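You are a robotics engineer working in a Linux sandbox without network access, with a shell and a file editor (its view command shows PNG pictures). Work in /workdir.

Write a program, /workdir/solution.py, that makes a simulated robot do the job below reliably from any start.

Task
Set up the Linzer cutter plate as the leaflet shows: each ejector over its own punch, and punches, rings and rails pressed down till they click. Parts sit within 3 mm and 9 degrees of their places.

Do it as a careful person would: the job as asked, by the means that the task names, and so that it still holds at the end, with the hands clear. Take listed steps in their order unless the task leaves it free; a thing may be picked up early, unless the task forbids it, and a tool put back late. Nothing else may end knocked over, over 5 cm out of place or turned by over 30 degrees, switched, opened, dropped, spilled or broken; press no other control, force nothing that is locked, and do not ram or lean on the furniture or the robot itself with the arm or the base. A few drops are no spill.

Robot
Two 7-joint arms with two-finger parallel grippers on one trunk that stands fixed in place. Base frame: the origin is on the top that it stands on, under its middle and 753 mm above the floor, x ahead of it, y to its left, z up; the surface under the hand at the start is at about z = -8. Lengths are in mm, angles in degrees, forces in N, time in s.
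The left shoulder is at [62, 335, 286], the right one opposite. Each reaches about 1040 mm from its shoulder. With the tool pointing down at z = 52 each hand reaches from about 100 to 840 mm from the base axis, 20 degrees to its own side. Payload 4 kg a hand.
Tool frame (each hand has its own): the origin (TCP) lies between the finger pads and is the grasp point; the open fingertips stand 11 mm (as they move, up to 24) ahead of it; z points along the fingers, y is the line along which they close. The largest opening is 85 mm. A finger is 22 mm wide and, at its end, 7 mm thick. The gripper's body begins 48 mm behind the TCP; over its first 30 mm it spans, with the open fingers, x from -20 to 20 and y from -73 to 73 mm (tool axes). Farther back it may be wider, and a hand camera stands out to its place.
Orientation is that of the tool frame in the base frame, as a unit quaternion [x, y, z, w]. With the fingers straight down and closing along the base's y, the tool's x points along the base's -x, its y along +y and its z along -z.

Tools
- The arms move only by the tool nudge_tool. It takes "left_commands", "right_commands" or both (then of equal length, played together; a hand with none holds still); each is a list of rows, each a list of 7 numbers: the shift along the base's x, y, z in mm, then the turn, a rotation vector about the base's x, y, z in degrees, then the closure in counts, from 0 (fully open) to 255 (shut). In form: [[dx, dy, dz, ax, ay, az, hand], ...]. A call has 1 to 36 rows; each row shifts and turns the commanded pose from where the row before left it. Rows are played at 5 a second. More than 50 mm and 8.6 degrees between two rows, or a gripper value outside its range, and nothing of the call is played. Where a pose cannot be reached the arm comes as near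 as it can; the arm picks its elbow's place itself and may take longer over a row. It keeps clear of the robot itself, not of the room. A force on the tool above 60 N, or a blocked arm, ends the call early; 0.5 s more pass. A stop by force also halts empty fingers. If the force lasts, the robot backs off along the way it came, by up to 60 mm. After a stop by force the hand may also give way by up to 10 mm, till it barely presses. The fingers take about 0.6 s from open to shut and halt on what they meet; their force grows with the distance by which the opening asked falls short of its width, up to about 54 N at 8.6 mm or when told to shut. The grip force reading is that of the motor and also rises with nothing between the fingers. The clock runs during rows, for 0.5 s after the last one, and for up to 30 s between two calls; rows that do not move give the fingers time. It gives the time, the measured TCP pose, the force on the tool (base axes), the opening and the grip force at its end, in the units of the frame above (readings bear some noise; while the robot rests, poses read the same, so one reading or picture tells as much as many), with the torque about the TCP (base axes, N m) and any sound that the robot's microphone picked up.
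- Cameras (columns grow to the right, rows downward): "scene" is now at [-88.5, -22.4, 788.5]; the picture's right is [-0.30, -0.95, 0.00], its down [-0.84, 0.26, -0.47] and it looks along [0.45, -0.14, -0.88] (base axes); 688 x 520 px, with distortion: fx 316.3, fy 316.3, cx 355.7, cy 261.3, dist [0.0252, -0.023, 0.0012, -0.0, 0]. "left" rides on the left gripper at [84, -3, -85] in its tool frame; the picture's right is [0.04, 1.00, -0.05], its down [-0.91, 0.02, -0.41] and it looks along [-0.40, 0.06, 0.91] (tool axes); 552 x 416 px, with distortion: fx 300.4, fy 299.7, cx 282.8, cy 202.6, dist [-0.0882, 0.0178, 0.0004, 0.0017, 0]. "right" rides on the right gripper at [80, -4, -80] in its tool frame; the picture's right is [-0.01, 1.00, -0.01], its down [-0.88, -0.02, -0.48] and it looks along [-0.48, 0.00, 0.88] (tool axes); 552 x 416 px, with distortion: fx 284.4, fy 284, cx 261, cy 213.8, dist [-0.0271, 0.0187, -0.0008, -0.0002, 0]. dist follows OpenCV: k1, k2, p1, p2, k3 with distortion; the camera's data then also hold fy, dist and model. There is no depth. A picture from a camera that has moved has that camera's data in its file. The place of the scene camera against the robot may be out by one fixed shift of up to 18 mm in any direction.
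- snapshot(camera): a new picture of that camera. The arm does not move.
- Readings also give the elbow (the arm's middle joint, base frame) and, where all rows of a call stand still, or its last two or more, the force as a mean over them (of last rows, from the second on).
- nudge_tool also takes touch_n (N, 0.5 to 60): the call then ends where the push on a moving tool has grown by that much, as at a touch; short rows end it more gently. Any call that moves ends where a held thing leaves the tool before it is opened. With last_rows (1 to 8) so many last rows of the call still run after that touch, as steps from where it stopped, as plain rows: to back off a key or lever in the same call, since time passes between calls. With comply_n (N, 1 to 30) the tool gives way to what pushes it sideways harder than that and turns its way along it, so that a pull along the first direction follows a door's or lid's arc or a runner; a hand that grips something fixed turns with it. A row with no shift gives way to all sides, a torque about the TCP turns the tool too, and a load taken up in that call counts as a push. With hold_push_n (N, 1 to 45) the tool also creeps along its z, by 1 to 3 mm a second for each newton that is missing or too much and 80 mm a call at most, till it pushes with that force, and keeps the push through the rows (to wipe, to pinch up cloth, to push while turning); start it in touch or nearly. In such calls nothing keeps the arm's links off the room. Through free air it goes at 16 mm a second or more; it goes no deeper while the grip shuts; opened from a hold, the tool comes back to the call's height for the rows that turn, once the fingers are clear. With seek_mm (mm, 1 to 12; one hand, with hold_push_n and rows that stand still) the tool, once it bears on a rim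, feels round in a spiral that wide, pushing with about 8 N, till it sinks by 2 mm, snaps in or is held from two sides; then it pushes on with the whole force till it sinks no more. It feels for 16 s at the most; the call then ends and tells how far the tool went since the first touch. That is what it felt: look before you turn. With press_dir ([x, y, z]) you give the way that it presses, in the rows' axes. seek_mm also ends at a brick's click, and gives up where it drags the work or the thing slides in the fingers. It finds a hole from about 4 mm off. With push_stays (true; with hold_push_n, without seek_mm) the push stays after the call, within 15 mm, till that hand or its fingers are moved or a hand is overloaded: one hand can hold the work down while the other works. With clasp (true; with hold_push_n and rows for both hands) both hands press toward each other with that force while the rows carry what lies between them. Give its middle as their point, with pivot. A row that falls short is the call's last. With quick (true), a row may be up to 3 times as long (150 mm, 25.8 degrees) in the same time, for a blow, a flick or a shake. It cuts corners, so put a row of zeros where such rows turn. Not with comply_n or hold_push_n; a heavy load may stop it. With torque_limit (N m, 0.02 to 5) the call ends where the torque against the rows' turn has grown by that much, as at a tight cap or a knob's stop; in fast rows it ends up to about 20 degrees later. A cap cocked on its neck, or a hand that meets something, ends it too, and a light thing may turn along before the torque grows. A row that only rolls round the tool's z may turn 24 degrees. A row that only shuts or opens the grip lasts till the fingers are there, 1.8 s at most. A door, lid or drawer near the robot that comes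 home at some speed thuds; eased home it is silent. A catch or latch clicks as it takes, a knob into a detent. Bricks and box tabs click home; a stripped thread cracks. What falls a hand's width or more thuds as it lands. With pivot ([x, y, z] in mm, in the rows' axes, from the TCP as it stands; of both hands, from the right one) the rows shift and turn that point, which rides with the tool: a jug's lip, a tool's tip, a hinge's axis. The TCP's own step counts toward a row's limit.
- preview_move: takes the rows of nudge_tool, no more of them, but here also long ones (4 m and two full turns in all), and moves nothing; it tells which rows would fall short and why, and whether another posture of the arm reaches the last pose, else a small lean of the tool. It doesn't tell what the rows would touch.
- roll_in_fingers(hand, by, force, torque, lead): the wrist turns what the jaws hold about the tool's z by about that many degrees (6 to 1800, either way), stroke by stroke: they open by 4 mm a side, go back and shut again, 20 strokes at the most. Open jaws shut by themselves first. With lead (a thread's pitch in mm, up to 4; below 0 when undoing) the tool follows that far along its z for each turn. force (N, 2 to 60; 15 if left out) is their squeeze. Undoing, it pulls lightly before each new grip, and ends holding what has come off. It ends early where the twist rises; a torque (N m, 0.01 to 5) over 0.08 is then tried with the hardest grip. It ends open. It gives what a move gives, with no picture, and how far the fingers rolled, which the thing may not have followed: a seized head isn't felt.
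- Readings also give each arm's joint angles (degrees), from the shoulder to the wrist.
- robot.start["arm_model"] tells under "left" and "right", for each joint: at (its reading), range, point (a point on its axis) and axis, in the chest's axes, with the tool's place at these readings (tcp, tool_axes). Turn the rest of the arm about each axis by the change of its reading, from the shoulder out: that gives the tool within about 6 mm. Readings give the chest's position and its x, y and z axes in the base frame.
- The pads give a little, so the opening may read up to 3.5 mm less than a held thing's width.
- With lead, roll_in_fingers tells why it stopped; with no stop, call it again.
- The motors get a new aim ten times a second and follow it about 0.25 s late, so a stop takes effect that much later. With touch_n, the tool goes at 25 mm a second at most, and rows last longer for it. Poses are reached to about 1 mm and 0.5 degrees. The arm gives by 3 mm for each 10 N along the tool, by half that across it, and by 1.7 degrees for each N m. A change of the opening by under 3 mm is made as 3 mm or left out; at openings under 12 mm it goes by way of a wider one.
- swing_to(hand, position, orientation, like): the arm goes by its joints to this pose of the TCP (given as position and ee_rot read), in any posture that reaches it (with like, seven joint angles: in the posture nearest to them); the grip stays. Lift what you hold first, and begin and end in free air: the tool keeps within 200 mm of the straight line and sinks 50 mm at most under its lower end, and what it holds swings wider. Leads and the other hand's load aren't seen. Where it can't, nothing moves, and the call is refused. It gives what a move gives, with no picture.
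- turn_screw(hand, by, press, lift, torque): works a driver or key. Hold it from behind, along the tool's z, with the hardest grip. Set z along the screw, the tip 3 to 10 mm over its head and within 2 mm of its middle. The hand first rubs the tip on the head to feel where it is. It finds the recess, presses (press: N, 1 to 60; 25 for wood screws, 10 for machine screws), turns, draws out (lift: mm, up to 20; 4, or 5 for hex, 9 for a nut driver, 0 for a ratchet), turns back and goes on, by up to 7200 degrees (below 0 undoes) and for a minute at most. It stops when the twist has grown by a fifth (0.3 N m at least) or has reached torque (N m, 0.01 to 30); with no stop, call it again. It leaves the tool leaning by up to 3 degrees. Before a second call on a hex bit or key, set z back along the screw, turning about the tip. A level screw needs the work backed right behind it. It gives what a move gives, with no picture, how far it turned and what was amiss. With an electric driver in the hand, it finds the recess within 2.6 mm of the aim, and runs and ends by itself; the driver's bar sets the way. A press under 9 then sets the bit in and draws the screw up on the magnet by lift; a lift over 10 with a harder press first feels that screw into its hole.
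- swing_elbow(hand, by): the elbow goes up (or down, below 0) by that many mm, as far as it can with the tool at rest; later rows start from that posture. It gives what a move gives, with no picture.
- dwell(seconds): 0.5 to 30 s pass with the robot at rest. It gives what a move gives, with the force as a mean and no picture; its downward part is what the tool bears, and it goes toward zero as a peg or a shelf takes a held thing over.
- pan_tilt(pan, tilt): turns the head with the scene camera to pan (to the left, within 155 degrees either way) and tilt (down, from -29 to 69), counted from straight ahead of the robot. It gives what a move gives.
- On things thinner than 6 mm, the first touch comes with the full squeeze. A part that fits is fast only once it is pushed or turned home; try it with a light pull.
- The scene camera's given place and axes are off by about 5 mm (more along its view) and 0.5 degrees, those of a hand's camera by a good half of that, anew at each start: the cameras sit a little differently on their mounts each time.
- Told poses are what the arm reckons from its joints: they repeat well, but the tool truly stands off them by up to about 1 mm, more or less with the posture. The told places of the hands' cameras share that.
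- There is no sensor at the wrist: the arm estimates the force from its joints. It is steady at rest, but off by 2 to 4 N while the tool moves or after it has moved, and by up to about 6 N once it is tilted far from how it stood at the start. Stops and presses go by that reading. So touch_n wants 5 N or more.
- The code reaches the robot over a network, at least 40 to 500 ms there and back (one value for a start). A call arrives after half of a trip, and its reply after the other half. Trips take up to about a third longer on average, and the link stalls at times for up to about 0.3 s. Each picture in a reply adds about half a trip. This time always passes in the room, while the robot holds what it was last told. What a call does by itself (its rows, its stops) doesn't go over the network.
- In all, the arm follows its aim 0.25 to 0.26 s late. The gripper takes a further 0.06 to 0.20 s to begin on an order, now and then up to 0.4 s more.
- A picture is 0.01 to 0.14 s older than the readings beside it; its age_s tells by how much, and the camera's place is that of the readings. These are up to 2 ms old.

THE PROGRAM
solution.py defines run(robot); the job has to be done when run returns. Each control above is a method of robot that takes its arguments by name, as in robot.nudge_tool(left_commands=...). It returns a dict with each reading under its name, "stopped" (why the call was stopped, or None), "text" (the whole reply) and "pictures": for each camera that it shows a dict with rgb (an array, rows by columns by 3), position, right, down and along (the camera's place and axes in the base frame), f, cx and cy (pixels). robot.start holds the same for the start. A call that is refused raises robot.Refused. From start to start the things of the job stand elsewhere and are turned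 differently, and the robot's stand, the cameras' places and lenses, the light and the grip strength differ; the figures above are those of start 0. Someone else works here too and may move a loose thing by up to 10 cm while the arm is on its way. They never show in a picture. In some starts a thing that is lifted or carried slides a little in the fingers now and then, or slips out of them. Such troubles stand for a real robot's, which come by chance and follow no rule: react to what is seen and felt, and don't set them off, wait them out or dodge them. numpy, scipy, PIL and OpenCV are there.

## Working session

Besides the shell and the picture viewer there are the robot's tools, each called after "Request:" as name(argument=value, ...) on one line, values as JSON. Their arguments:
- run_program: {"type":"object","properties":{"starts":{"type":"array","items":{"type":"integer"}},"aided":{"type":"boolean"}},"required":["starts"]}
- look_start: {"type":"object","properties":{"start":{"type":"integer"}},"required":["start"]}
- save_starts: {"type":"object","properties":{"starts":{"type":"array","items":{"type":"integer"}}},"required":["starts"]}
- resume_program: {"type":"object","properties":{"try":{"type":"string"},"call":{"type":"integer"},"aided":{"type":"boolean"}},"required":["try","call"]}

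Start 0 reads:
clock: 0.0
left_position: [543.6, -26.2, 280.1]
left_ee_rot: [-0.001, 1.0, -0.001, 0.0]
left_force: [0.0, 0.0, 0.0]
left_moment: [0.0, 0.0, 0.0]
left_finger_gap: 85.0
left_finger_force: 0.1
left_joint angles: [24.0, 46.5, -34.2, 47.2, 24.0, 91.5, 131.6]
left_elbow: [339.0, 213.0, 578.1]
right_position: [412.8, -440.8, 274.1]
right_ee_rot: [0.0, 1.0, 0.001, 0.0]
right_force: [0.0, 0.0, 0.0]
right_moment: [0.0, 0.0, 0.0]
right_finger_gap: 85.0
right_finger_force: 0.0
right_joint angles: [27.1, 14.3, 56.2, 102.3, -12.7, 70.1, -147.4]
right_elbow: [161.1, -288.0, 692.1]
chest position: [0.1, 0.1, 285.7]
chest axes: [[1.0, 0.0, 0.0], [0.0, 1.0, 0.0], [0.0, 0.0, 1.0]]
head pan, tilt: [-17.4, 61.7]
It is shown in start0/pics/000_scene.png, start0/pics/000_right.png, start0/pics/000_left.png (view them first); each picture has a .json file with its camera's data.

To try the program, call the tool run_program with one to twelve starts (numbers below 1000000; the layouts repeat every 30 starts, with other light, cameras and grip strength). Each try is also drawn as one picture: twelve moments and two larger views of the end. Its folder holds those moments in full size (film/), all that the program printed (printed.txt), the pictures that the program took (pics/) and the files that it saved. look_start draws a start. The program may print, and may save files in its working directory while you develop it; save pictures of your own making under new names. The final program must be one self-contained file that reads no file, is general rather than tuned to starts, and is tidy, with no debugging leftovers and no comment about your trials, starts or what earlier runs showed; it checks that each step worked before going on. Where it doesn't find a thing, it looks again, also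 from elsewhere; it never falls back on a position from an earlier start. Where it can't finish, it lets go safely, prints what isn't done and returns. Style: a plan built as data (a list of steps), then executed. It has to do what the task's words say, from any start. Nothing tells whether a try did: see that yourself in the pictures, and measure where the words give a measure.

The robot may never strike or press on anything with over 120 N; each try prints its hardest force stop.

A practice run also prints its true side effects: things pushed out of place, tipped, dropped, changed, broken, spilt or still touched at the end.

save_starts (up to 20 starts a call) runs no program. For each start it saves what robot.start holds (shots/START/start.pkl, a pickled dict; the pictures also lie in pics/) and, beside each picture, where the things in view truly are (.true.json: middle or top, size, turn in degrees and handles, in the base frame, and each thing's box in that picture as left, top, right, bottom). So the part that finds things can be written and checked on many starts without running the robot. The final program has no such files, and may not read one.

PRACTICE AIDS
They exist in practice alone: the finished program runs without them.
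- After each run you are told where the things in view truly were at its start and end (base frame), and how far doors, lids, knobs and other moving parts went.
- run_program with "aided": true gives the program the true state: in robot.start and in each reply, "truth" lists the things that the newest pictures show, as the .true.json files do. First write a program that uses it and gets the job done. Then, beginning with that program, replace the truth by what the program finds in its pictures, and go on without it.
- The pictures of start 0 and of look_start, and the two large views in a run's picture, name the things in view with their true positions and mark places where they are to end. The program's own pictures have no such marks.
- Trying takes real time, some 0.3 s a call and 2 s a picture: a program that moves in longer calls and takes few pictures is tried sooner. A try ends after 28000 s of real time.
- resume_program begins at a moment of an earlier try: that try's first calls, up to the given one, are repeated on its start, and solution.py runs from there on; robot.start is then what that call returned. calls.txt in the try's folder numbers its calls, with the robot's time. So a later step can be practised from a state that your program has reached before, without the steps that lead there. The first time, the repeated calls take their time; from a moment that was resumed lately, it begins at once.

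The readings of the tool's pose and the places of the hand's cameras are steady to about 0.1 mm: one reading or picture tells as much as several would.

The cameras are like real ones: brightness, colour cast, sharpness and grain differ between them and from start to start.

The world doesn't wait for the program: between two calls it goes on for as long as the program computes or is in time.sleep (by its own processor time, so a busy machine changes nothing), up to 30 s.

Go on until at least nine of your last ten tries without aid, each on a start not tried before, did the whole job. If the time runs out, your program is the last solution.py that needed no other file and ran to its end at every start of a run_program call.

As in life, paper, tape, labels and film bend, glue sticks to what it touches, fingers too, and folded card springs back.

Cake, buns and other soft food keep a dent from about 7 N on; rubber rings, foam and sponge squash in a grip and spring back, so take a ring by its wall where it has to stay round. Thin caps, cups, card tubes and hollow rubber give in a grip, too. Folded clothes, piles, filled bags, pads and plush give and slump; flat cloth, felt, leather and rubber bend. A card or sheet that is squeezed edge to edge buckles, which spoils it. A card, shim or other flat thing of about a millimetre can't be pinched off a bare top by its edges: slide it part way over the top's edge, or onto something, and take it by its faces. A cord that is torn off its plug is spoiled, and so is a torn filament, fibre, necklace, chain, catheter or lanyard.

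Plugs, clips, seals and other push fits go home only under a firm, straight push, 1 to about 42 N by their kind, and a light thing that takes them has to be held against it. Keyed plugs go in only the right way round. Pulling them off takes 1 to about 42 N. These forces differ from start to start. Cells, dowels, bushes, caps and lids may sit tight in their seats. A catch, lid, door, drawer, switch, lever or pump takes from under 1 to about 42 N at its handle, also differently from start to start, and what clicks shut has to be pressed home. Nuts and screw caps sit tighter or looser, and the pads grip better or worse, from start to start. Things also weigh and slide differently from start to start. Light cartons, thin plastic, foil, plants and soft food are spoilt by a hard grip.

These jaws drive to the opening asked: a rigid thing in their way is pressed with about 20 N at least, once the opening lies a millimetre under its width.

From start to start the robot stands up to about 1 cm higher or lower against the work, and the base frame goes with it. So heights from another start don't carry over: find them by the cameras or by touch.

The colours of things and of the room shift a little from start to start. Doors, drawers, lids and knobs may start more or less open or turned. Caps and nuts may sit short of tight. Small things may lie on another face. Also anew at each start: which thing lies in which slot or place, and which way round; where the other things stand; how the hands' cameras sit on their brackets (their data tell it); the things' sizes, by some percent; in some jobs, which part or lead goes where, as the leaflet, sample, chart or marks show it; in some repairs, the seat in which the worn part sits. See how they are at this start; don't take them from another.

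```bash
cd /workdir; ls -laR . | head -50; cat start0/pics/*.json; nproc; python3 -c "import cv2,scipy,numpy;print(cv2.__version__,scipy.__version__,numpy.__version__)"
```

```text
.:
total 16
drwxr-xr-x  4 agent agent 4096 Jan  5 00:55 .
drwxr-xr-x 22 root  root  4096 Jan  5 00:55 ..
drwxr-xr-x  2 agent agent 4096 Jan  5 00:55 pics
drwxr-xr-x  3 agent agent 4096 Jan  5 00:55 start0

./pics:
total 8
drwxr-xr-x 2 agent agent 4096 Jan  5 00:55 .
drwxr-xr-x 4 agent agent 4096 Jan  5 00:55 ..

./start0:
total 12
drwxr-xr-x 3 agent agent 4096 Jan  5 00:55 .
drwxr-xr-x 4 agent agent 4096 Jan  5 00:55 ..
drwxr-xr-x 2 agent agent 4096 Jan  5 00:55 pics

./start0/pics:
total 1204
drwxr-xr-x 2 agent agent   4096 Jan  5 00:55 .
drwxr-xr-x 3 agent agent   4096 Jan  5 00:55 ..
-rw-r--r-- 1 agent agent    270 Jan  1  1970 000_left.json
-rw-r--r-- 1 agent agent 350898 Jan  1  1970 000_left.png
-rw-r--r-- 1 agent agent    274 Jan  1  1970 000_right.json
-rw-r--r-- 1 agent agent 310319 Jan  1  1970 000_right.png
-rw-r--r-- 1 agent agent    270 Jan  1  1970 000_scene.json
-rw-r--r-- 1 agent agent 548657 Jan  1  1970 000_scene.png
{"position": [460.4, -27.7, 364.8], "right": [-0.0439, 0.998, 0.0461], "down": [0.9137, 0.0214, 0.4058], "along": [0.404, 0.0599, -0.9128], "f": 300.4, "cx": 282.8, "cy": 202.6, "fy": 299.7, "dist": [-0.0882, 0.0178, 0.0004, 0.0017, 0], "model": "radial", "age_s": 0.05}{"position": [333.9, -444.6, 353.6], "right": [0.0137, 0.9999, 0.0111], "down": [0.8771, -0.0173, 0.48], "along": [0.4801, 0.0031, -0.8772], "f": 284.4, "cx": 261.0, "cy": 213.8, "fy": 284.0, "dist": [-0.0271, 0.0187, -0.0008, -0.0002, 0], "model": "radial", "age_s": 0.025}{"position": [-88.5, -22.4, 788.5], "right": [-0.2987, -0.9543, 0.0], "down": [-0.8403, 0.2631, -0.474], "along": [0.4523, -0.1416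, -0.8805], "f": 316.3, "cx": 355.7, "cy": 261.3, "fy": 316.3, "dist": [0.0252, -0.023, 0.0012, -0.0, 0], "model": "radial", "age_s": 0.039}2
4.12.0 1.16.1 2.3.5
```

View /workdir/start0/pics/000_scene.png

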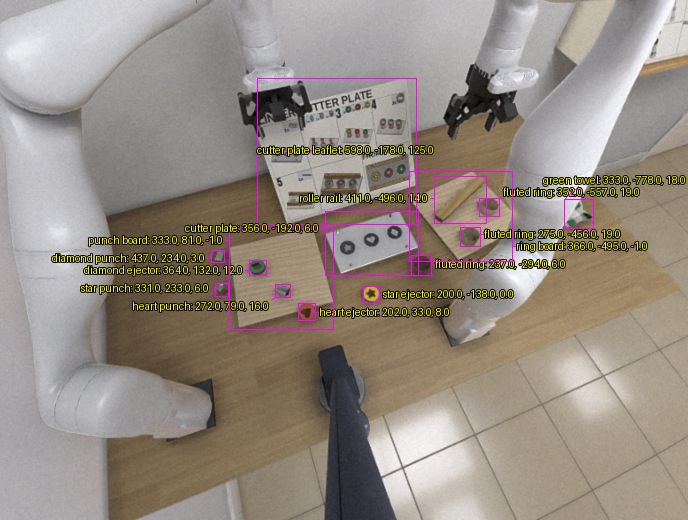

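View /workdir/start0/pics/000_right.png

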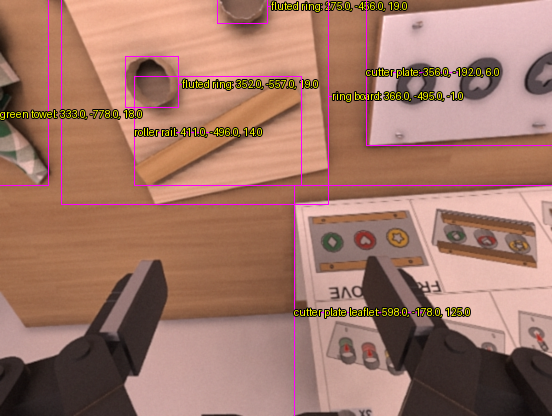

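View /workdir/start0/pics/000_left.png

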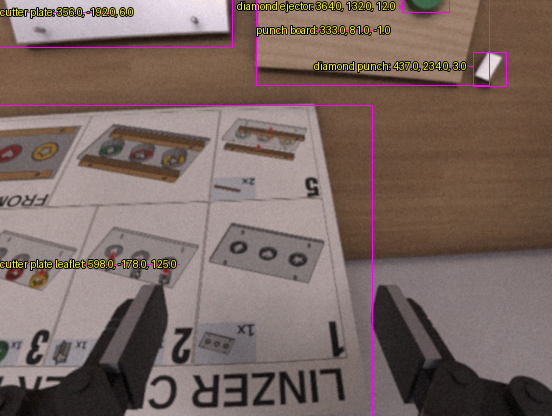

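Request:
save_starts(starts=[0,1,2,3,4,5,6,7,8,9,10,11,12,13,14,15,16,17,18,19])

```text
shots/0: start.pkl, pics/000_scene.true.json, pics/000_right.true.json, pics/000_left.true.json
shots/1: start.pkl, pics/000_scene.true.json, pics/000_right.true.json, pics/000_left.true.json
shots/2: start.pkl, pics/000_scene.true.json, pics/000_right.true.json, pics/000_left.true.json
shots/3: start.pkl, pics/000_scene.true.json, pics/000_right.true.json, pics/000_left.true.json
shots/4: start.pkl, pics/000_scene.true.json, pics/000_right.true.json, pics/000_left.true.json
shots/5: start.pkl, pics/000_scene.true.json, pics/000_right.true.json, pics/000_left.true.json
shots/6: start.pkl, pics/000_scene.true.json, pics/000_right.true.json, pics/000_left.true.json
shots/7: start.pkl, pics/000_scene.true.json, pics/000_right.true.json, pics/000_left.true.json
shots/8: start.pkl, pics/000_scene.true.json, pics/000_right.true.json, pics/000_left.true.json
shots/9: start.pkl, pics/000_scene.true.json, pics/000_right.true.json, pics/000_left.true.json
shots/10: start.pkl, pics/000_scene.true.json, pics/000_right.true.json, pics/000_left.true.json
shots/11: start.pkl, pics/000_scene.true.json, pics/000_right.true.json, pics/000_left.true.json
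shots/12: start.pkl, pics/000_scene.true.json, pics/000_right.true.json, pics/000_left.true.json
shots/13: start.pkl, pics/000_scene.true.json, pics/000_right.true.json, pics/000_left.true.json
shots/14: start.pkl, pics/000_scene.true.json, pics/000_right.true.json, pics/000_left.true.json
shots/15: start.pkl, pics/000_scene.true.json, pics/000_right.true.json, pics/000_left.true.json
shots/16: start.pkl, pics/000_scene.true.json, pics/000_right.true.json, pics/000_left.true.json
shots/17: start.pkl, pics/000_scene.true.json, pics/000_right.true.json, pics/000_left.true.json
shots/18: start.pkl, pics/000_scene.true.json, pics/000_right.true.json, pics/000_left.true.json
shots/19: start.pkl, pics/000_scene.true.json, pics/000_right.true.json, pics/000_left.true.json
```

Request:
save_starts(starts=[20,21,22,23,24,25,26,27,28,29,30,31,32,33,34,35,36,37,38,39])

```text
shots/20: start.pkl, pics/000_scene.true.json, pics/000_right.true.json, pics/000_left.true.json
shots/21: start.pkl, pics/000_scene.true.json, pics/000_right.true.json, pics/000_left.true.json
shots/22: start.pkl, pics/000_scene.true.json, pics/000_right.true.json, pics/000_left.true.json
shots/23: start.pkl, pics/000_scene.true.json, pics/000_right.true.json, pics/000_left.true.json
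shots/24: start.pkl, pics/000_scene.true.json, pics/000_right.true.json, pics/000_left.true.json
shots/25: start.pkl, pics/000_scene.true.json, pics/000_right.true.json, pics/000_left.true.json
shots/26: start.pkl, pics/000_scene.true.json, pics/000_right.true.json, pics/000_left.true.json
shots/27: start.pkl, pics/000_scene.true.json, pics/000_right.true.json, pics/000_left.true.json
shots/28: start.pkl, pics/000_scene.true.json, pics/000_right.true.json, pics/000_left.true.json
shots/29: start.pkl, pics/000_scene.true.json, pics/000_right.true.json, pics/000_left.true.json
shots/30: start.pkl, pics/000_scene.true.json, pics/000_right.true.json, pics/000_left.true.json
shots/31: start.pkl, pics/000_scene.true.json, pics/000_right.true.json, pics/000_left.true.json
shots/32: start.pkl, pics/000_scene.true.json, pics/000_right.true.json, pics/000_left.true.json
shots/33: start.pkl, pics/000_scene.true.json, pics/000_right.true.json, pics/000_left.true.json
shots/34: start.pkl, pics/000_scene.true.json, pics/000_right.true.json, pics/000_left.true.json
shots/35: start.pkl, pics/000_scene.true.json, pics/000_right.true.json, pics/000_left.true.json
shots/36: start.pkl, pics/000_scene.true.json, pics/000_right.true.json, pics/000_left.true.json
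shots/37: start.pkl, pics/000_scene.true.json, pics/000_right.true.json, pics/000_left.true.json
shots/38: start.pkl, pics/000_scene.true.json, pics/000_right.true.json, pics/000_left.true.json
shots/39: start.pkl, pics/000_scene.true.json, pics/000_right.true.json, pics/000_left.true.json
```

```bash
cd /workdir; ls shots/0/pics; cat shots/0/pics/000_scene.true.json; echo; python3 -c "
import pickle
d=pickle.load(open('shots/0/start.pkl','rb'))
for k,v in d.items():
    if k=='pictures':
        for c,p in v.items(): print(c,{a:(b if a!='rgb' else b.shape) for a,b in p.items()})
    else: print(k,v)
"
```

```text
000_left.json
000_left.png
000_left.true.json
000_right.json
000_right.png
000_right.true.json
000_scene.json
000_scene.png
000_scene.true.json
{"time_s": 0.0, "things": [{"name": "star ejector", "centre": [200.0, -138.0, 0.0], "size": [42.0, 42.0, 15.0], "yaw": 53.0, "tilt": 0, "foot_top_z": [-8.0, 7.0], "box": [363, 286, 379, 303]}, {"name": "heart ejector", "centre": [202.0, 33.0, 8.0], "size": [42.0, 42.0, 15.0], "yaw": 32.0, "tilt": 29, "foot_top_z": [-12.0, 28.0], "box": [298, 303, 315, 320]}, {"name": "diamond ejector", "centre": [364.0, 132.0, 12.0], "size": [42.0, 42.0, 15.0], "yaw": 151.0, "tilt": 0, "foot_top_z": [5.0, 19.0], "box": [249, 260, 266, 275]}, {"name": "star punch", "centre": [331.0, 233.0, 6.0], "size": [25.0, 24.0, 28.0], "yaw": -58.0, "tilt": 0, "foot_top_z": [-8.0, 21.0], "box": [215, 283, 228, 296]}, {"name": "fluted ring", "centre": [275.0, -456.0, 19.0], "size": [49.0, 49.0, 28.0], "yaw": 43.0, "tilt": 0, "foot_top_z": [5.0, 33.0], "box": [460, 227, 480, 246]}, {"name": "heart punch", "centre": [272.0, 79.0, 16.0], "size": [24.0, 23.0, 28.0], "yaw": -39.0, "tilt": 90, "foot_top_z": [5.0, 27.0], "box": [275, 284, 290, 297]}, {"name":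 "fluted ring", "centre": [352.0, -557.0, 19.0], "size": [49.0, 49.0, 28.0], "yaw": -83.0, "tilt": 0, "foot_top_z": [5.0, 33.0], "box": [479, 198, 499, 216]}, {"name": "diamond punch", "centre": [437.0, 234.0, 3.0], "size": [21.0, 28.0, 28.0], "yaw": -105.0, "tilt": 90, "foot_top_z": [-8.0, 13.0], "box": [211, 250, 224, 262]}, {"name": "fluted ring", "centre": [237.0, -294.0, 6.0], "size": [49.0, 49.0, 28.0], "yaw": -140.0, "tilt": 0, "foot_top_z": [-8.0, 21.0], "box": [411, 255, 431, 275]}, {"name": "roller rail", "centre": [411.0, -496.0, 14.0], "size": [215.0, 18.0, 28.0], "yaw": -63.0, "tilt": 90, "foot_top_z": [5.0, 22.0], "box": [434, 176, 486, 223]}, {"name": "cutter plate leaflet", "centre": [598.0, -178.0, 125.0], "size": [421.0, 193.0, 266.0], "yaw": -87.0, "tilt": 0, "foot_top_z": [-8.0, 258.0], "box": [257, 78, 416, 224]}, {"name": "ring board", "centre": [366.0, -495.0, -1.0], "size": [242.0, 242.0, 12.0], "yaw": -78.0, "tilt": 0, "foot_top_z": [-8.0, 5.0], "box": [409, 171, 512, 261]}, {"name": "punch board", "centre": [333.0, 81.0, -1.0], "size": [242.0, 242.0, 12.0], "yaw": -91.0, "tilt": 0, "foot_top_z": [-8.0, 5.0], "box": [229, 228, 333, 329]}, {"name": "cutter plate", "centre": [356.0, -192.0, 6.0], "size": [234.0, 137.0, 27.0], "yaw": -87.0, "tilt": 0, "foot_top_z": [-8.0, 20.0], "box": [325, 211, 418, 275]}, {"name": "green towel", "centre": [333.0, -778.0, 18.0], "corners": [[232.0, -833.0, 6.0], [421.0, -828.0, 6.0], [478.0, -746.0, -3.0], [228.0, -750.0, -3.0]], "top_z": 69.0, "own_corners": [[367.0, -735.0, -4.0], [231.0, -826.0, 20.0], [350.0, -719.0, -6.0], [478.0, -746.0, -3.0]], "lies_open": 0.16, "box": [564, 199, 593, 228]}]}
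stopped None
text clock: 0.0
left_position: [543.6, -26.2, 280.1]
left_ee_rot: [-0.001, 1.0, -0.001, 0.0]
left_force: [0.0, 0.0, 0.0]
left_moment: [0.0, 0.0, 0.0]
left_finger_gap: 85.0
left_finger_force: 0.1
left_joint angles: [24.0, 46.5, -34.2, 47.2, 24.0, 91.5, 131.6]
left_elbow: [339.0, 213.0, 578.1]
right_position: [412.8, -440.8, 274.1]
right_ee_rot: [0.0, 1.0, 0.001, 0.0]
right_force: [0.0, 0.0, 0.0]
right_moment: [0.0, 0.0, 0.0]
right_finger_gap: 85.0
right_finger_force: 0.0
right_joint angles: [27.1, 14.3, 56.2, 102.3, -12.7, 70.1, -147.4]
right_elbow: [161.1, -288.0, 692.1]
chest position: [0.1, 0.1, 285.7]
chest axes: [[1.0, 0.0, 0.0], [0.0, 1.0, 0.0], [0.0, 0.0, 1.0]]
head pan, tilt: [-17.4, 61.7]
clock 0.0
left_position [543.6, -26.2, 280.1]
left_ee_rot [-0.001, 1.0, -0.001, 0.0]
left_force [0.0, 0.0, 0.0]
left_moment [0.0, 0.0, 0.0]
left_finger_gap 85.0
left_finger_force 0.1
left_joint angles [24.0, 46.5, -34.2, 47.2, 24.0, 91.5, 131.6]
left_elbow [339.0, 213.0, 578.1]
right_position [412.8, -440.8, 274.1]
right_ee_rot [0.0, 1.0, 0.001, 0.0]
right_force [0.0, 0.0, 0.0]
right_moment [0.0, 0.0, 0.0]
right_finger_gap 85.0
right_finger_force 0.0
right_joint angles [27.1, 14.3, 56.2, 102.3, -12.7, 70.1, -147.4]
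right_elbow [161.1, -288.0, 692.1]
chest position [0.1, 0.1, 285.7]
chest axes [[1.0, 0.0, 0.0], [0.0, 1.0, 0.0], [0.0, 0.0, 1.0]]
head pan, tilt [-17.4, 61.7]
scene {'position': array([-88.5, -22.4, 788.5]), 'right': array([-0.2987, -0.9543,  0.    ]), 'down': array([-0.8403,  0.2631, -0.474 ]), 'along': array([ 0.4523, -0.1416, -0.8805]), 'f': 316.3, 'cx': 355.7, 'cy': 261.3, 'fy': 316.3, 'dist': array([ 0.0252, -0.023 ,  0.0012, -0.    ,  0.    ]), 'model': 'radial', 'age_s': 0.039, 'rgb': (520, 688, 3)}
right {'position': array([ 333.9, -444.6,  353.6]), 'right': array([0.0137, 0.9999, 0.0111]), 'down': array([ 0.8771, -0.0173,  0.48  ]), 'along': array([ 0.4801,  0.0031, -0.8772]), 'f': 284.4, 'cx': 261.0, 'cy': 213.8, 'fy': 284.0, 'dist': array([-0.0271,  0.0187, -0.0008, -0.0002,  0.    ]), 'model': 'radial', 'age_s': 0.025, 'rgb': (416, 552, 3)}
left {'position': array([460.4, -27.7, 364.8]), 'right': array([-0.0439,  0.998 ,  0.0461]), 'down': array([0.9137, 0.0214, 0.4058]), 'along': array([ 0.404 ,  0.0599, -0.9128]), 'f': 300.4, 'cx': 282.8, 'cy': 202.6, 'fy': 299.7, 'dist': array([-0.0882,  0.0178,  0.0004,  0.0017,  0.    ]), 'model': 'radial', 'age_s': 0.05, 'rgb': (416, 552, 3)}
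arm_model {'left': {'at': [23.99, 46.48, -34.15, 47.16, 24.01, 91.53, 131.59], 'range': [[-175.0, 175.0], [-126.0, 126.0], [-175.0, 175.0], [2.0, 145.0], [-175.0, 175.0], [-117.0, 117.0], [-175.0, 175.0]], 'point': [[60.0, 330.0, -128.3], [62.2, 334.9, 0.0], [204.1, 278.7, 144.9], [339.1, 212.9, 292.4], [473.3, 53.5, 300.9], [543.6, -25.7, 303.8], [543.6, -26.1, 136.4]], 'axis': [[0.0, 0.0, -1.0], [0.4066, 0.9136, 0.0], [0.6625, -0.2948, 0.6886], [0.6897, 0.5989, -0.4071], [0.6648, -0.7465, 0.0282], [0.7468, 0.6651, -0.0003], [0.0008, -0.0013, -1.0]], 'slides': [False, False, False, False, False, False, False], 'tcp': [543.7, -26.2, -5.7], 'tool_axes': [[-1.0, -0.0018, -0.0008], [-0.0018, 1.0, -0.0013], [0.0008, -0.0013, -1.0]]}, 'right': {'at': [27.12, 14.32, 56.2, 102.3, -12.66, 70.13, -147.41], 'range': [[-175.0, 175.0], [-126.0, 126.0], [-175.0, 175.0], [2.0, 145.0], [-175.0, 175.0], [-117.0, 117.0], [-175.0, 175.0]], 'point': [[60.0, -330.0, -128.3], [62.4, -334.8, 0.0], [111.7, -316.7, 203.9], [160.9, -287.5, 406.4], [329.0, -387.6, 334.1], [412.9, -441.1, 298.0], [412.9, -440.8, 130.5]], 'axis': [[0.0, 0.0, 1.0], [-0.4558, 0.8901, 0.0], [-0.2202, -0.1128, -0.9689], [0.4631, 0.8622, -0.2056], [-0.7919, 0.5066, 0.3408], [0.539, 0.8423, 0.0005], [0.0006, -0.001, 1.0]], 'slides': [False, False, False, False, False, False, False], 'tcp': [412.8, -440.7, -11.5], 'tool_axes': [[-1.0, 0.0005, 0.0006], [0.0005, 1.0, 0.001], [-0.0006, 0.001, -1.0]]}}
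```

```bash
cd /workdir; cat > lst.py <<'E'
import json,glob,pickle
for s in range(40):
    T={}
    for c in ['scene','left','right']:
        for t in json.load(open(f'shots/{s}/pics/000_{c}.true.json'))['things']:
            T.setdefault((t['name'],tuple(t['centre'])),[t,''])[1]+=c[0]
    d=pickle.load(open(f'shots/{s}/start.pkl','rb'))
    print('---',s,d['left_position'],d['right_position'],d['head pan, tilt'])
    for k in sorted(T,key=lambda k:k[0].split()[::-1]):
        t,c=T[k]
        print('  ',t['name'],*[[int(x) for x in t[a]] if isinstance(t.get(a),list) else t.get(a) for a in ['centre','size','yaw','tilt','foot_top_z']],c)
E
python3 lst.py > lst.txt; head -190 lst.txt
```

```text
--- 0 [543.6, -26.2, 280.1] [412.8, -440.8, 274.1] [-17.4, 61.7]
   punch board [333, 81, -1] [242, 242, 12] -91.0 0 [-8, 5] slr
   ring board [366, -495, -1] [242, 242, 12] -78.0 0 [-8, 5] slr
   diamond ejector [364, 132, 12] [42, 42, 15] 151.0 0 [5, 19] slr
   heart ejector [202, 33, 8] [42, 42, 15] 32.0 29 [-12, 28] slr
   star ejector [200, -138, 0] [42, 42, 15] 53.0 0 [-8, 7] slr
   cutter plate leaflet [598, -178, 125] [421, 193, 266] -87.0 0 [-8, 258] slr
   cutter plate [356, -192, 6] [234, 137, 27] -87.0 0 [-8, 20] slr
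   diamond punch [437, 234, 3] [21, 28, 28] -105.0 90 [-8, 13] slr
   heart punch [272, 79, 16] [24, 23, 28] -39.0 90 [5, 27] slr
   star punch [331, 233, 6] [25, 24, 28] -58.0 0 [-8, 21] slr
   roller rail [411, -496, 14] [215, 18, 28] -63.0 90 [5, 22] slr
   fluted ring [275, -456, 19] [49, 49, 28] 43.0 0 [5, 33] slr
   fluted ring [352, -557, 19] [49, 49, 28] -83.0 0 [5, 33] slr
   fluted ring [237, -294, 6] [49, 49, 28] -140.0 0 [-8, 21] slr
   green towel [333, -778, 18] None None None None slr
--- 1 [441.1, 129.9, 319.4] [369.9, -273.7, 347.2] [0.8, 61.2]
   punch board [359, 257, 6] [272, 272, 13] -90.0 0 [0, 12] slr
   ring board [354, -293, 6] [272, 272, 13] -90.0 0 [0, 12] slr
   diamond ejector [411, 280, 20] [43, 43, 15] 77.0 0 [12, 28] slr
   heart ejector [240, 388, 20] [43, 43, 15] -94.0 0 [12, 28] slr
   star ejector [386, 337, 20] [43, 43, 15] 65.0 0 [12, 28] slr
   cutter plate leaflet [600, -20, 136] [430, 197, 272] -90.0 0 [0, 272] slr
   cutter plate [357, -18, 14] [242, 141, 28] -90.0 0 [0, 28] slr
   diamond punch [230, 200, 23] [21, 28, 29] 171.0 90 [12, 34] slr
   heart punch [465, 191, 24] [25, 23, 29] -92.0 90 [12, 36] slr
   star punch [254, 280, 27] [26, 25, 29] -130.0 0 [12, 42] slr
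   roller rail [415, -274, 21] [222, 18, 29] -104.0 90 [12, 31] slr
   roller rail [277, -352, 21] [222, 18, 29] 74.0 90 [12, 31] slr
   fluted ring [315, -217, 27] [51, 51, 29] -133.0 0 [12, 42] slr
   fluted ring [201, -233, 22] [51, 51, 29] 21.0 19 [-3, 46] slr
   fluted ring [182, -133, 14] [51, 51, 29] 29.0 0 [0, 29] slr
--- 2 [413.2, 200.8, 330.9] [431.2, -160.2, 270.3] [4.8, 63.0]
   punch board [374, 279, -3] [280, 280, 13] -97.0 0 [-9, 3] slr
   ring board [299, -270, -3] [280, 280, 13] -101.0 0 [-9, 3] slr
   diamond ejector [248, 297, 11] [42, 42, 15] -33.0 0 [3, 18] slr
   heart ejector [460, 156, 11] [42, 42, 15] -68.0 0 [3, 18] slr
   star ejector [402, 250, 11] [42, 42, 15] 102.0 0 [3, 18] slr
   cutter plate leaflet [596, 16, 114] [390, 179, 246] -97.0 0 [-9, 237] slr
   cutter plate [341, 6, 5] [236, 138, 28] -97.0 0 [-9, 18] slr
   diamond punch [253, 83, 1] [21, 28, 29] 157.0 90 [-9, 12] slr
   heart punch [344, 186, 15] [25, 23, 29] -114.0 90 [3, 26] slr
   star punch [450, 435, 5] [26, 24, 29] -42.0 0 [-9, 19] slr
   roller rail [299, -256, 18] [216, 18, 29] -170.0 0 [3, 32] slr
   roller rail [424, -74, 7] [216, 18, 29] -95.0 90 [-9, 23] slr
   fluted ring [238, -150, 18] [50, 50, 29] 36.0 0 [3, 32] slr
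   fluted ring [419, -309, 18] [50, 50, 29] 75.0 0 [3, 32] slr
   fluted ring [196, -87, 11] [50, 50, 29] -51.0 16 [-12, 35] slr
--- 3 [502.1, 208.3, 290.4] [489.0, -237.6, 308.4] [4.4, 66.6]
   punch board [326, 359, -2] [241, 241, 11] -86.0 0 [-8, 3] slr
   ring board [351, -255, -2] [241, 241, 11] -76.0 0 [-8, 3] slr
   diamond ejector [438, 409, 12] [46, 46, 16] -122.0 0 [3, 20] slr
   heart ejector [385, 353, 12] [46, 46, 16] -38.0 0 [3, 20] slr
   star ejector [175, 405, 0] [46, 46, 16] -179.0 0 [-8, 8] slr
   cutter plate leaflet [579, 58, 124] [419, 192, 264] -90.0 0 [-8, 256] slr
   cutter plate [333, 37, 7] [260, 152, 30] -88.0 0 [-8, 22] slr
   diamond punch [286, 242, 15] [23, 31, 31] 25.0 90 [3, 26] slr
   heart punch [356, 469, 16] [27, 25, 31] -16.0 90 [3, 29] slr
   star punch [209, 147, 8] [28, 27, 31] -144.0 0 [-8, 23] slr
   roller rail [366, -243, 19] [238, 19, 31] 92.0 0 [3, 35] slr
   roller rail [190, -290, 8] [238, 19, 31] -100.0 96 [-8, 25] slr
   fluted ring [287, -173, 19] [55, 55, 31] -99.0 0 [3, 35] slr
   fluted ring [185, -50, 8] [55, 55, 31] 1.0 0 [-8, 23] slr
   fluted ring [306, -366, 19] [55, 55, 31] 82.0 0 [3, 35] slr
--- 4 [452.0, 83.5, 316.0] [471.0, -271.9, 249.9] [4.4, 61.0]
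   punch board [345, 287, -4] [276, 276, 12] -84.0 0 [-10, 2] slr
   ring board [408, -271, -4] [276, 276, 12] -75.0 0 [-10, 2] slr
   diamond ejector [281, 400, 10] [43, 43, 15] 104.0 0 [2, 17] slr
   heart ejector [432, 339, 10] [43, 43, 15] 109.0 0 [2, 17] slr
   star ejector [367, 305, 10] [43, 43, 15] 51.0 0 [2, 17] slr
   cutter plate leaflet [614, 39, 117] [402, 184, 254] -84.0 0 [-10, 244] slr
   cutter plate [374, 13, 4] [240, 140, 28] -84.0 0 [-10, 18] slr
   diamond punch [205, 318, 13] [21, 28, 29] -174.0 90 [2, 23] slr
   heart punch [267, 81, 2] [25, 23, 29] -18.0 90 [-10, 14] slr
   star punch [212, 236, 17] [26, 25, 29] -55.0 0 [2, 31] slr
   roller rail [412, -261, 17] [220, 18, 29] 121.0 0 [2, 31] slr
   roller rail [477, -291, 11] [220, 18, 29] 123.0 90 [2, 20] slr
   fluted ring [319, -204, 17] [50, 50, 29] 179.0 0 [2, 31] slr
   fluted ring [261, -342, 11] [50, 50, 29] -53.0 16 [-12, 34] slr
   fluted ring [383, -385, 17] [50, 50, 29] 173.0 0 [2, 31] slr
   green towel [381, -573, 16] None None None None slr
--- 5 [535.6, 91.2, 287.1] [452.4, -301.5, 268.5] [20.6, 56.3]
   punch board [343, 331, -2] [256, 256, 11] -99.0 0 [-7, 4] slr
   ring board [342, -225, -2] [256, 256, 11] -90.0 0 [-7, 4] slr
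   diamond ejector [392, 318, 12] [43, 43, 15] 171.0 0 [4, 19] slr
   heart ejector [194, 447, 0] [43, 43, 15] 161.0 0 [-7, 8] slr
   star ejector [447, -64, 0] [43, 43, 15] 62.0 0 [-7, 8] slr
   cutter plate leaflet [596, 50, 121] [407, 186, 257] -93.0 0 [-7, 249] slr
   cutter plate [343, 51, 7] [240, 140, 28] -91.0 0 [-7, 21] slr
   diamond punch [395, 473, 2] [21, 28, 29] 16.0 90 [-15, 18] slr
   heart punch [468, 462, 0] [25, 23, 29] -23.0 90 [-17, 17] slr
   star punch [449, 295, 19] [26, 25, 29] -172.0 0 [4, 33] slr
   roller rail [350, -216, 19] [220, 18, 29] -104.0 0 [4, 33] slr
   roller rail [495, -222, 11] [220, 18, 29] 5.0 90 [-7, 29] slr
   fluted ring [317, -148, 19] [50, 50, 29] 109.0 0 [4, 33] slr
   fluted ring [220, -283, 19] [50, 50, 29] -1.0 0 [4, 33] slr
   fluted ring [175, -189, 7] [50, 50, 29] -177.0 0 [-7, 22] slr
   green towel [281, -532, 19] None None None None slr
--- 6 [365.2, 91.8, 343.5] [487.0, -241.8, 300.8] [4.8, 64.5]
   punch board [366, 348, 4] [243, 243, 12] -99.0 0 [-2, 11] slr
   ring board [344, -211, 4] [243, 243, 12] -87.0 0 [-2, 11] slr
   diamond ejector [362, 332, 18] [43, 43, 15] -111.0 0 [11, 26] slr
   heart ejector [243, 297, 18] [43, 43, 15] -29.0 0 [11, 26] slr
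   star ejector [253, 363, 18] [43, 43, 15] 107.0 0 [11, 26] slr
   cutter plate leaflet [610, 71, 137] [439, 201, 277] -93.0 0 [-2, 276] slr
   cutter plate [364, 75, 12] [242, 141, 28] -92.0 0 [-2, 27] slr
   diamond punch [419, 275, 21] [21, 28, 29] -66.0 90 [11, 32] slr
   heart punch [475, 413, 22] [25, 23, 29] 9.0 90 [11, 34] slr
   star punch [441, 323, 25] [26, 25, 29] 102.0 0 [11, 40] slr
   roller rail [372, -218, 25] [222, 18, 29] 63.0 0 [11, 40] slr
   roller rail [463, -261, 20] [222, 18, 29] 110.0 90 [11, 29] slr
   fluted ring [275, -130, 25] [51, 51, 29] 30.0 0 [11, 40] slr
   fluted ring [252, -224, 25] [51, 51, 29] 73.0 0 [11, 40] slr
   fluted ring [180, -293, 13] [51, 51, 29] 127.0 0 [-2, 28] slr
   green towel [288, -506, 24] None None None None slr
--- 7 [453.5, -73.3, 344.5] [473.7, -621.5, 243.3] [-16.7, 64.7]
   ring board [356, -393, 1] [274, 274, 12] -86.0 0 [-5, 7] slr
   diamond ejector [407, 257, 14] [45, 45, 16] -65.0 0 [7, 22] slr
   heart ejector [159, 283, 14] [45, 45, 16] 137.0 0 [7, 22] slr
   star ejector [291, 108, 14] [45, 45, 16] -66.0 0 [7, 22] slr
   cutter plate leaflet [580, -122, 121] [402, 184, 254] -84.0 0 [-5, 248] slr
   cutter plate [318, -117, 9] [252, 147, 29] -85.0 0 [-5, 24] slr
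   diamond punch [281, 302, 18] [22, 30, 30] 34.0 90 [7, 29] slr
   heart punch [331, 113, 19] [26, 24, 30] -8.0 90 [7, 31] slr
   star punch [196, -95, 10] [27, 26, 30] 62.0 0 [-5, 25] slr
   roller rail [367, -396, 22] [231, 19, 30] 164.0 0 [7, 37] slr
   roller rail [265, -570, 14] [231, 19, 30] 73.0 91 [-4, 31] slr
   fluted ring [302, -307, 22] [53, 53, 30] -127.0 0 [7, 37] slr
   fluted ring [231, -415, 22] [53, 53, 30] -130.0 0 [7, 37] slr
   fluted ring [166, -347, 10] [53, 53, 30] 31.0 0 [-5, 25] slr
   green towel [314, -703, 20] None None None None slr
--- 8 [539.1, -68.5, 309.9] [172.1, -661.9, 321.5] [-27.5, 59.7]
   punch board [340, -10, 6] [267, 267, 13] -91.0 0 [0, 13] slr
   ring board [321, -575, 6] [267, 267, 13] -86.0 0 [0, 13] slr
   diamond ejector [328, -35, 20] [42, 42, 15] 44.0 0 [13, 27] slr
   heart ejector [270, 1, 20] [42, 42, 15] -75.0 0 [13, 27] slr
   star ejector [250, 150, 7] [42, 42, 15] 59.0 0 [0, 14] slr
   cutter plate leaflet [590, -307, 122] [388, 178, 245] -88.0 0 [0, 245] slr
   cutter plate [333, -285, 13] [235, 137, 27] -91.0 0 [0, 27] slr
   diamond punch [405, -98, 23] [21, 28, 28] -71.0 90 [13, 33] slr
   heart punch [235, -253, 11] [24, 23, 28] -88.0 90 [0, 22] slr
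   star punch [184, 46, 14] [26, 24, 28] 73.0 0 [0, 28] slr
   roller rail [350, -581, 27] [215, 18, 28] 102.0 0 [13, 41] slr
   roller rail [454, -647, 21] [215, 18, 28] 65.0 90 [13, 30] slr
   fluted ring [252, -525, 27] [49, 49, 28] -132.0 0 [13, 41] slr
   fluted ring [203, -503, 27] [49, 49, 28] -74.0 0 [13, 41] slr
   fluted ring [166, -631, 14] [49, 49, 28] -137.0 0 [0, 28] slr
   green towel [265, -868, 26] None None None None slr
--- 9 [450.5, 92.7, 302.1] [475.1, -264.2, 315.9] [-6.1, 62.9]
   punch board [389, 293, -3] [241, 241, 12] -104.0 0 [-8, 3] slr
   ring board [302, -278, -3] [241, 241, 12] -107.0 0 [-8, 3] slr
   diamond ejector [412, 343, 11] [44, 44, 16] -49.0 0 [3, 19] slr
   heart ejector [201, 237, -1] [44, 44, 16] -112.0 0 [-8, 7] slr
   star ejector [354, 218, 11] [44, 44, 16] 172.0 0 [3, 19] slr
   cutter plate leaflet [595, -52, 118] [402, 184, 254] -98.0 0 [-8, 245] slr
   cutter plate [341, 2, 6] [248, 145, 29] -97.0 0 [-8, 20] slr
   diamond punch [499, 316, 14] [22, 29, 30] 97.0 90 [3, 25] slr
   heart punch [281, 169, 4] [26, 24, 30] 152.0 90 [-8, 16] slr
   star punch [495, 378, 18] [27, 26, 30] -66.0 0 [3, 33] slr
   roller rail [295, -269, 18] [227, 19, 30] 66.0 0 [3, 33] slr
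   roller rail [389, -374, 13] [227, 19, 30] -140.0 90 [3, 22] slr
   fluted ring [243, -191, 18] [52, 52, 30] -168.0 0 [3, 33] slr
   fluted ring [176, -69, 7] [52, 52, 30] 29.0 0 [-8, 22] slr
   fluted ring [174, -175, 7] [52, 52, 30] -92.0 0 [-8, 22] slr
--- 10 [443.0, 122.9, 297.0] [488.2, -240.8, 269.8] [0.8, 66.2]
   punch board [361, 372, 6] [266, 266, 12] -93.0 0 [0, 12] slr
   ring board [322, -240, 6] [266, 266, 12] -94.0 0 [0, 12] slr
   diamond ejector [395, 339, 19] [43, 43, 15] 59.0 0 [12, 27] slr
   heart ejector [212, 477, 13] [43, 43, 15] -177.0 17 [-1, 27] slr
   star ejector [268, 302, 19] [43, 43, 15] 110.0 0 [12, 27] slr
   cutter plate leaflet [625, 42, 125] [396, 181, 250] -95.0 0 [0, 250] slr
   cutter plate [387, 49, 14] [243, 142, 28] -82.0 0 [0, 28] slr
   diamond punch [480, 478, 22] [21, 29, 29] 69.0 90 [12, 33] slr
   heart punch [305, 498, 23] [25, 24, 29] 48.0 90 [12, 35] slr
   star punch [486, 446, 26] [26, 25, 29] 119.0 0 [12, 41] slr
   roller rail [347, -197, 21] [223, 18, 29] -109.0 90 [12, 30] slr
   roller rail [212, -66, 18] [223, 18, 29] 70.0 89 [0, 36] slr
   fluted ring [250, -140, 26] [51, 51, 29] -132.0 0 [12, 41] slr
   fluted ring [449, -290, 26] [51, 51, 29] 167.0 0 [12, 41] slr
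   fluted ring [204, -361, 26] [51, 51, 29] -142.0 0 [12, 41] slr
   green towel [268, -533, 26] None None None None slr
--- 11 [444.3, 117.8, 244.4] [476.3, -261.5, 240.5] [7.2, 62.3]
   punch board [304, 329, 0] [253, 253, 12] -86.0 0 [-6, 6] slr
   ring board [343, -229, 0] [253, 253, 12] -81.0 0 [-6, 6] slr
   diamond ejector [274, 359, 13] [40, 40, 14] 42.0 0 [6, 20] slr
   heart ejector [202, 373, 13] [40, 40, 14] 5.0 0 [6, 20] slr
   star ejector [242, 254, 13] [40, 40, 14] -47.0 0 [6, 20] slr
   cutter plate leaflet [567, 72, 133] [439, 201, 277] -86.0 0 [-6, 271] slr
   cutter plate [324, 54, 7] [226, 132, 26] -86.0 0 [-6, 20] slr
   diamond punch [187, 172, 4] [20, 27, 27] 94.0 90 [-6, 14] slr
```

```bash
cd /workdir; mkdir -p v; python3 -c "
import cv2,numpy as np
ims=[cv2.imread(f'shots/{s}/pics/000_scene.png')[40:400,100:660] for s in range(12)]
cv2.imwrite('v/a.png',np.vstack([np.hstack(ims[i*3:i*3+3]) for i in range(4)]))
"
```

```text
(no output)
```

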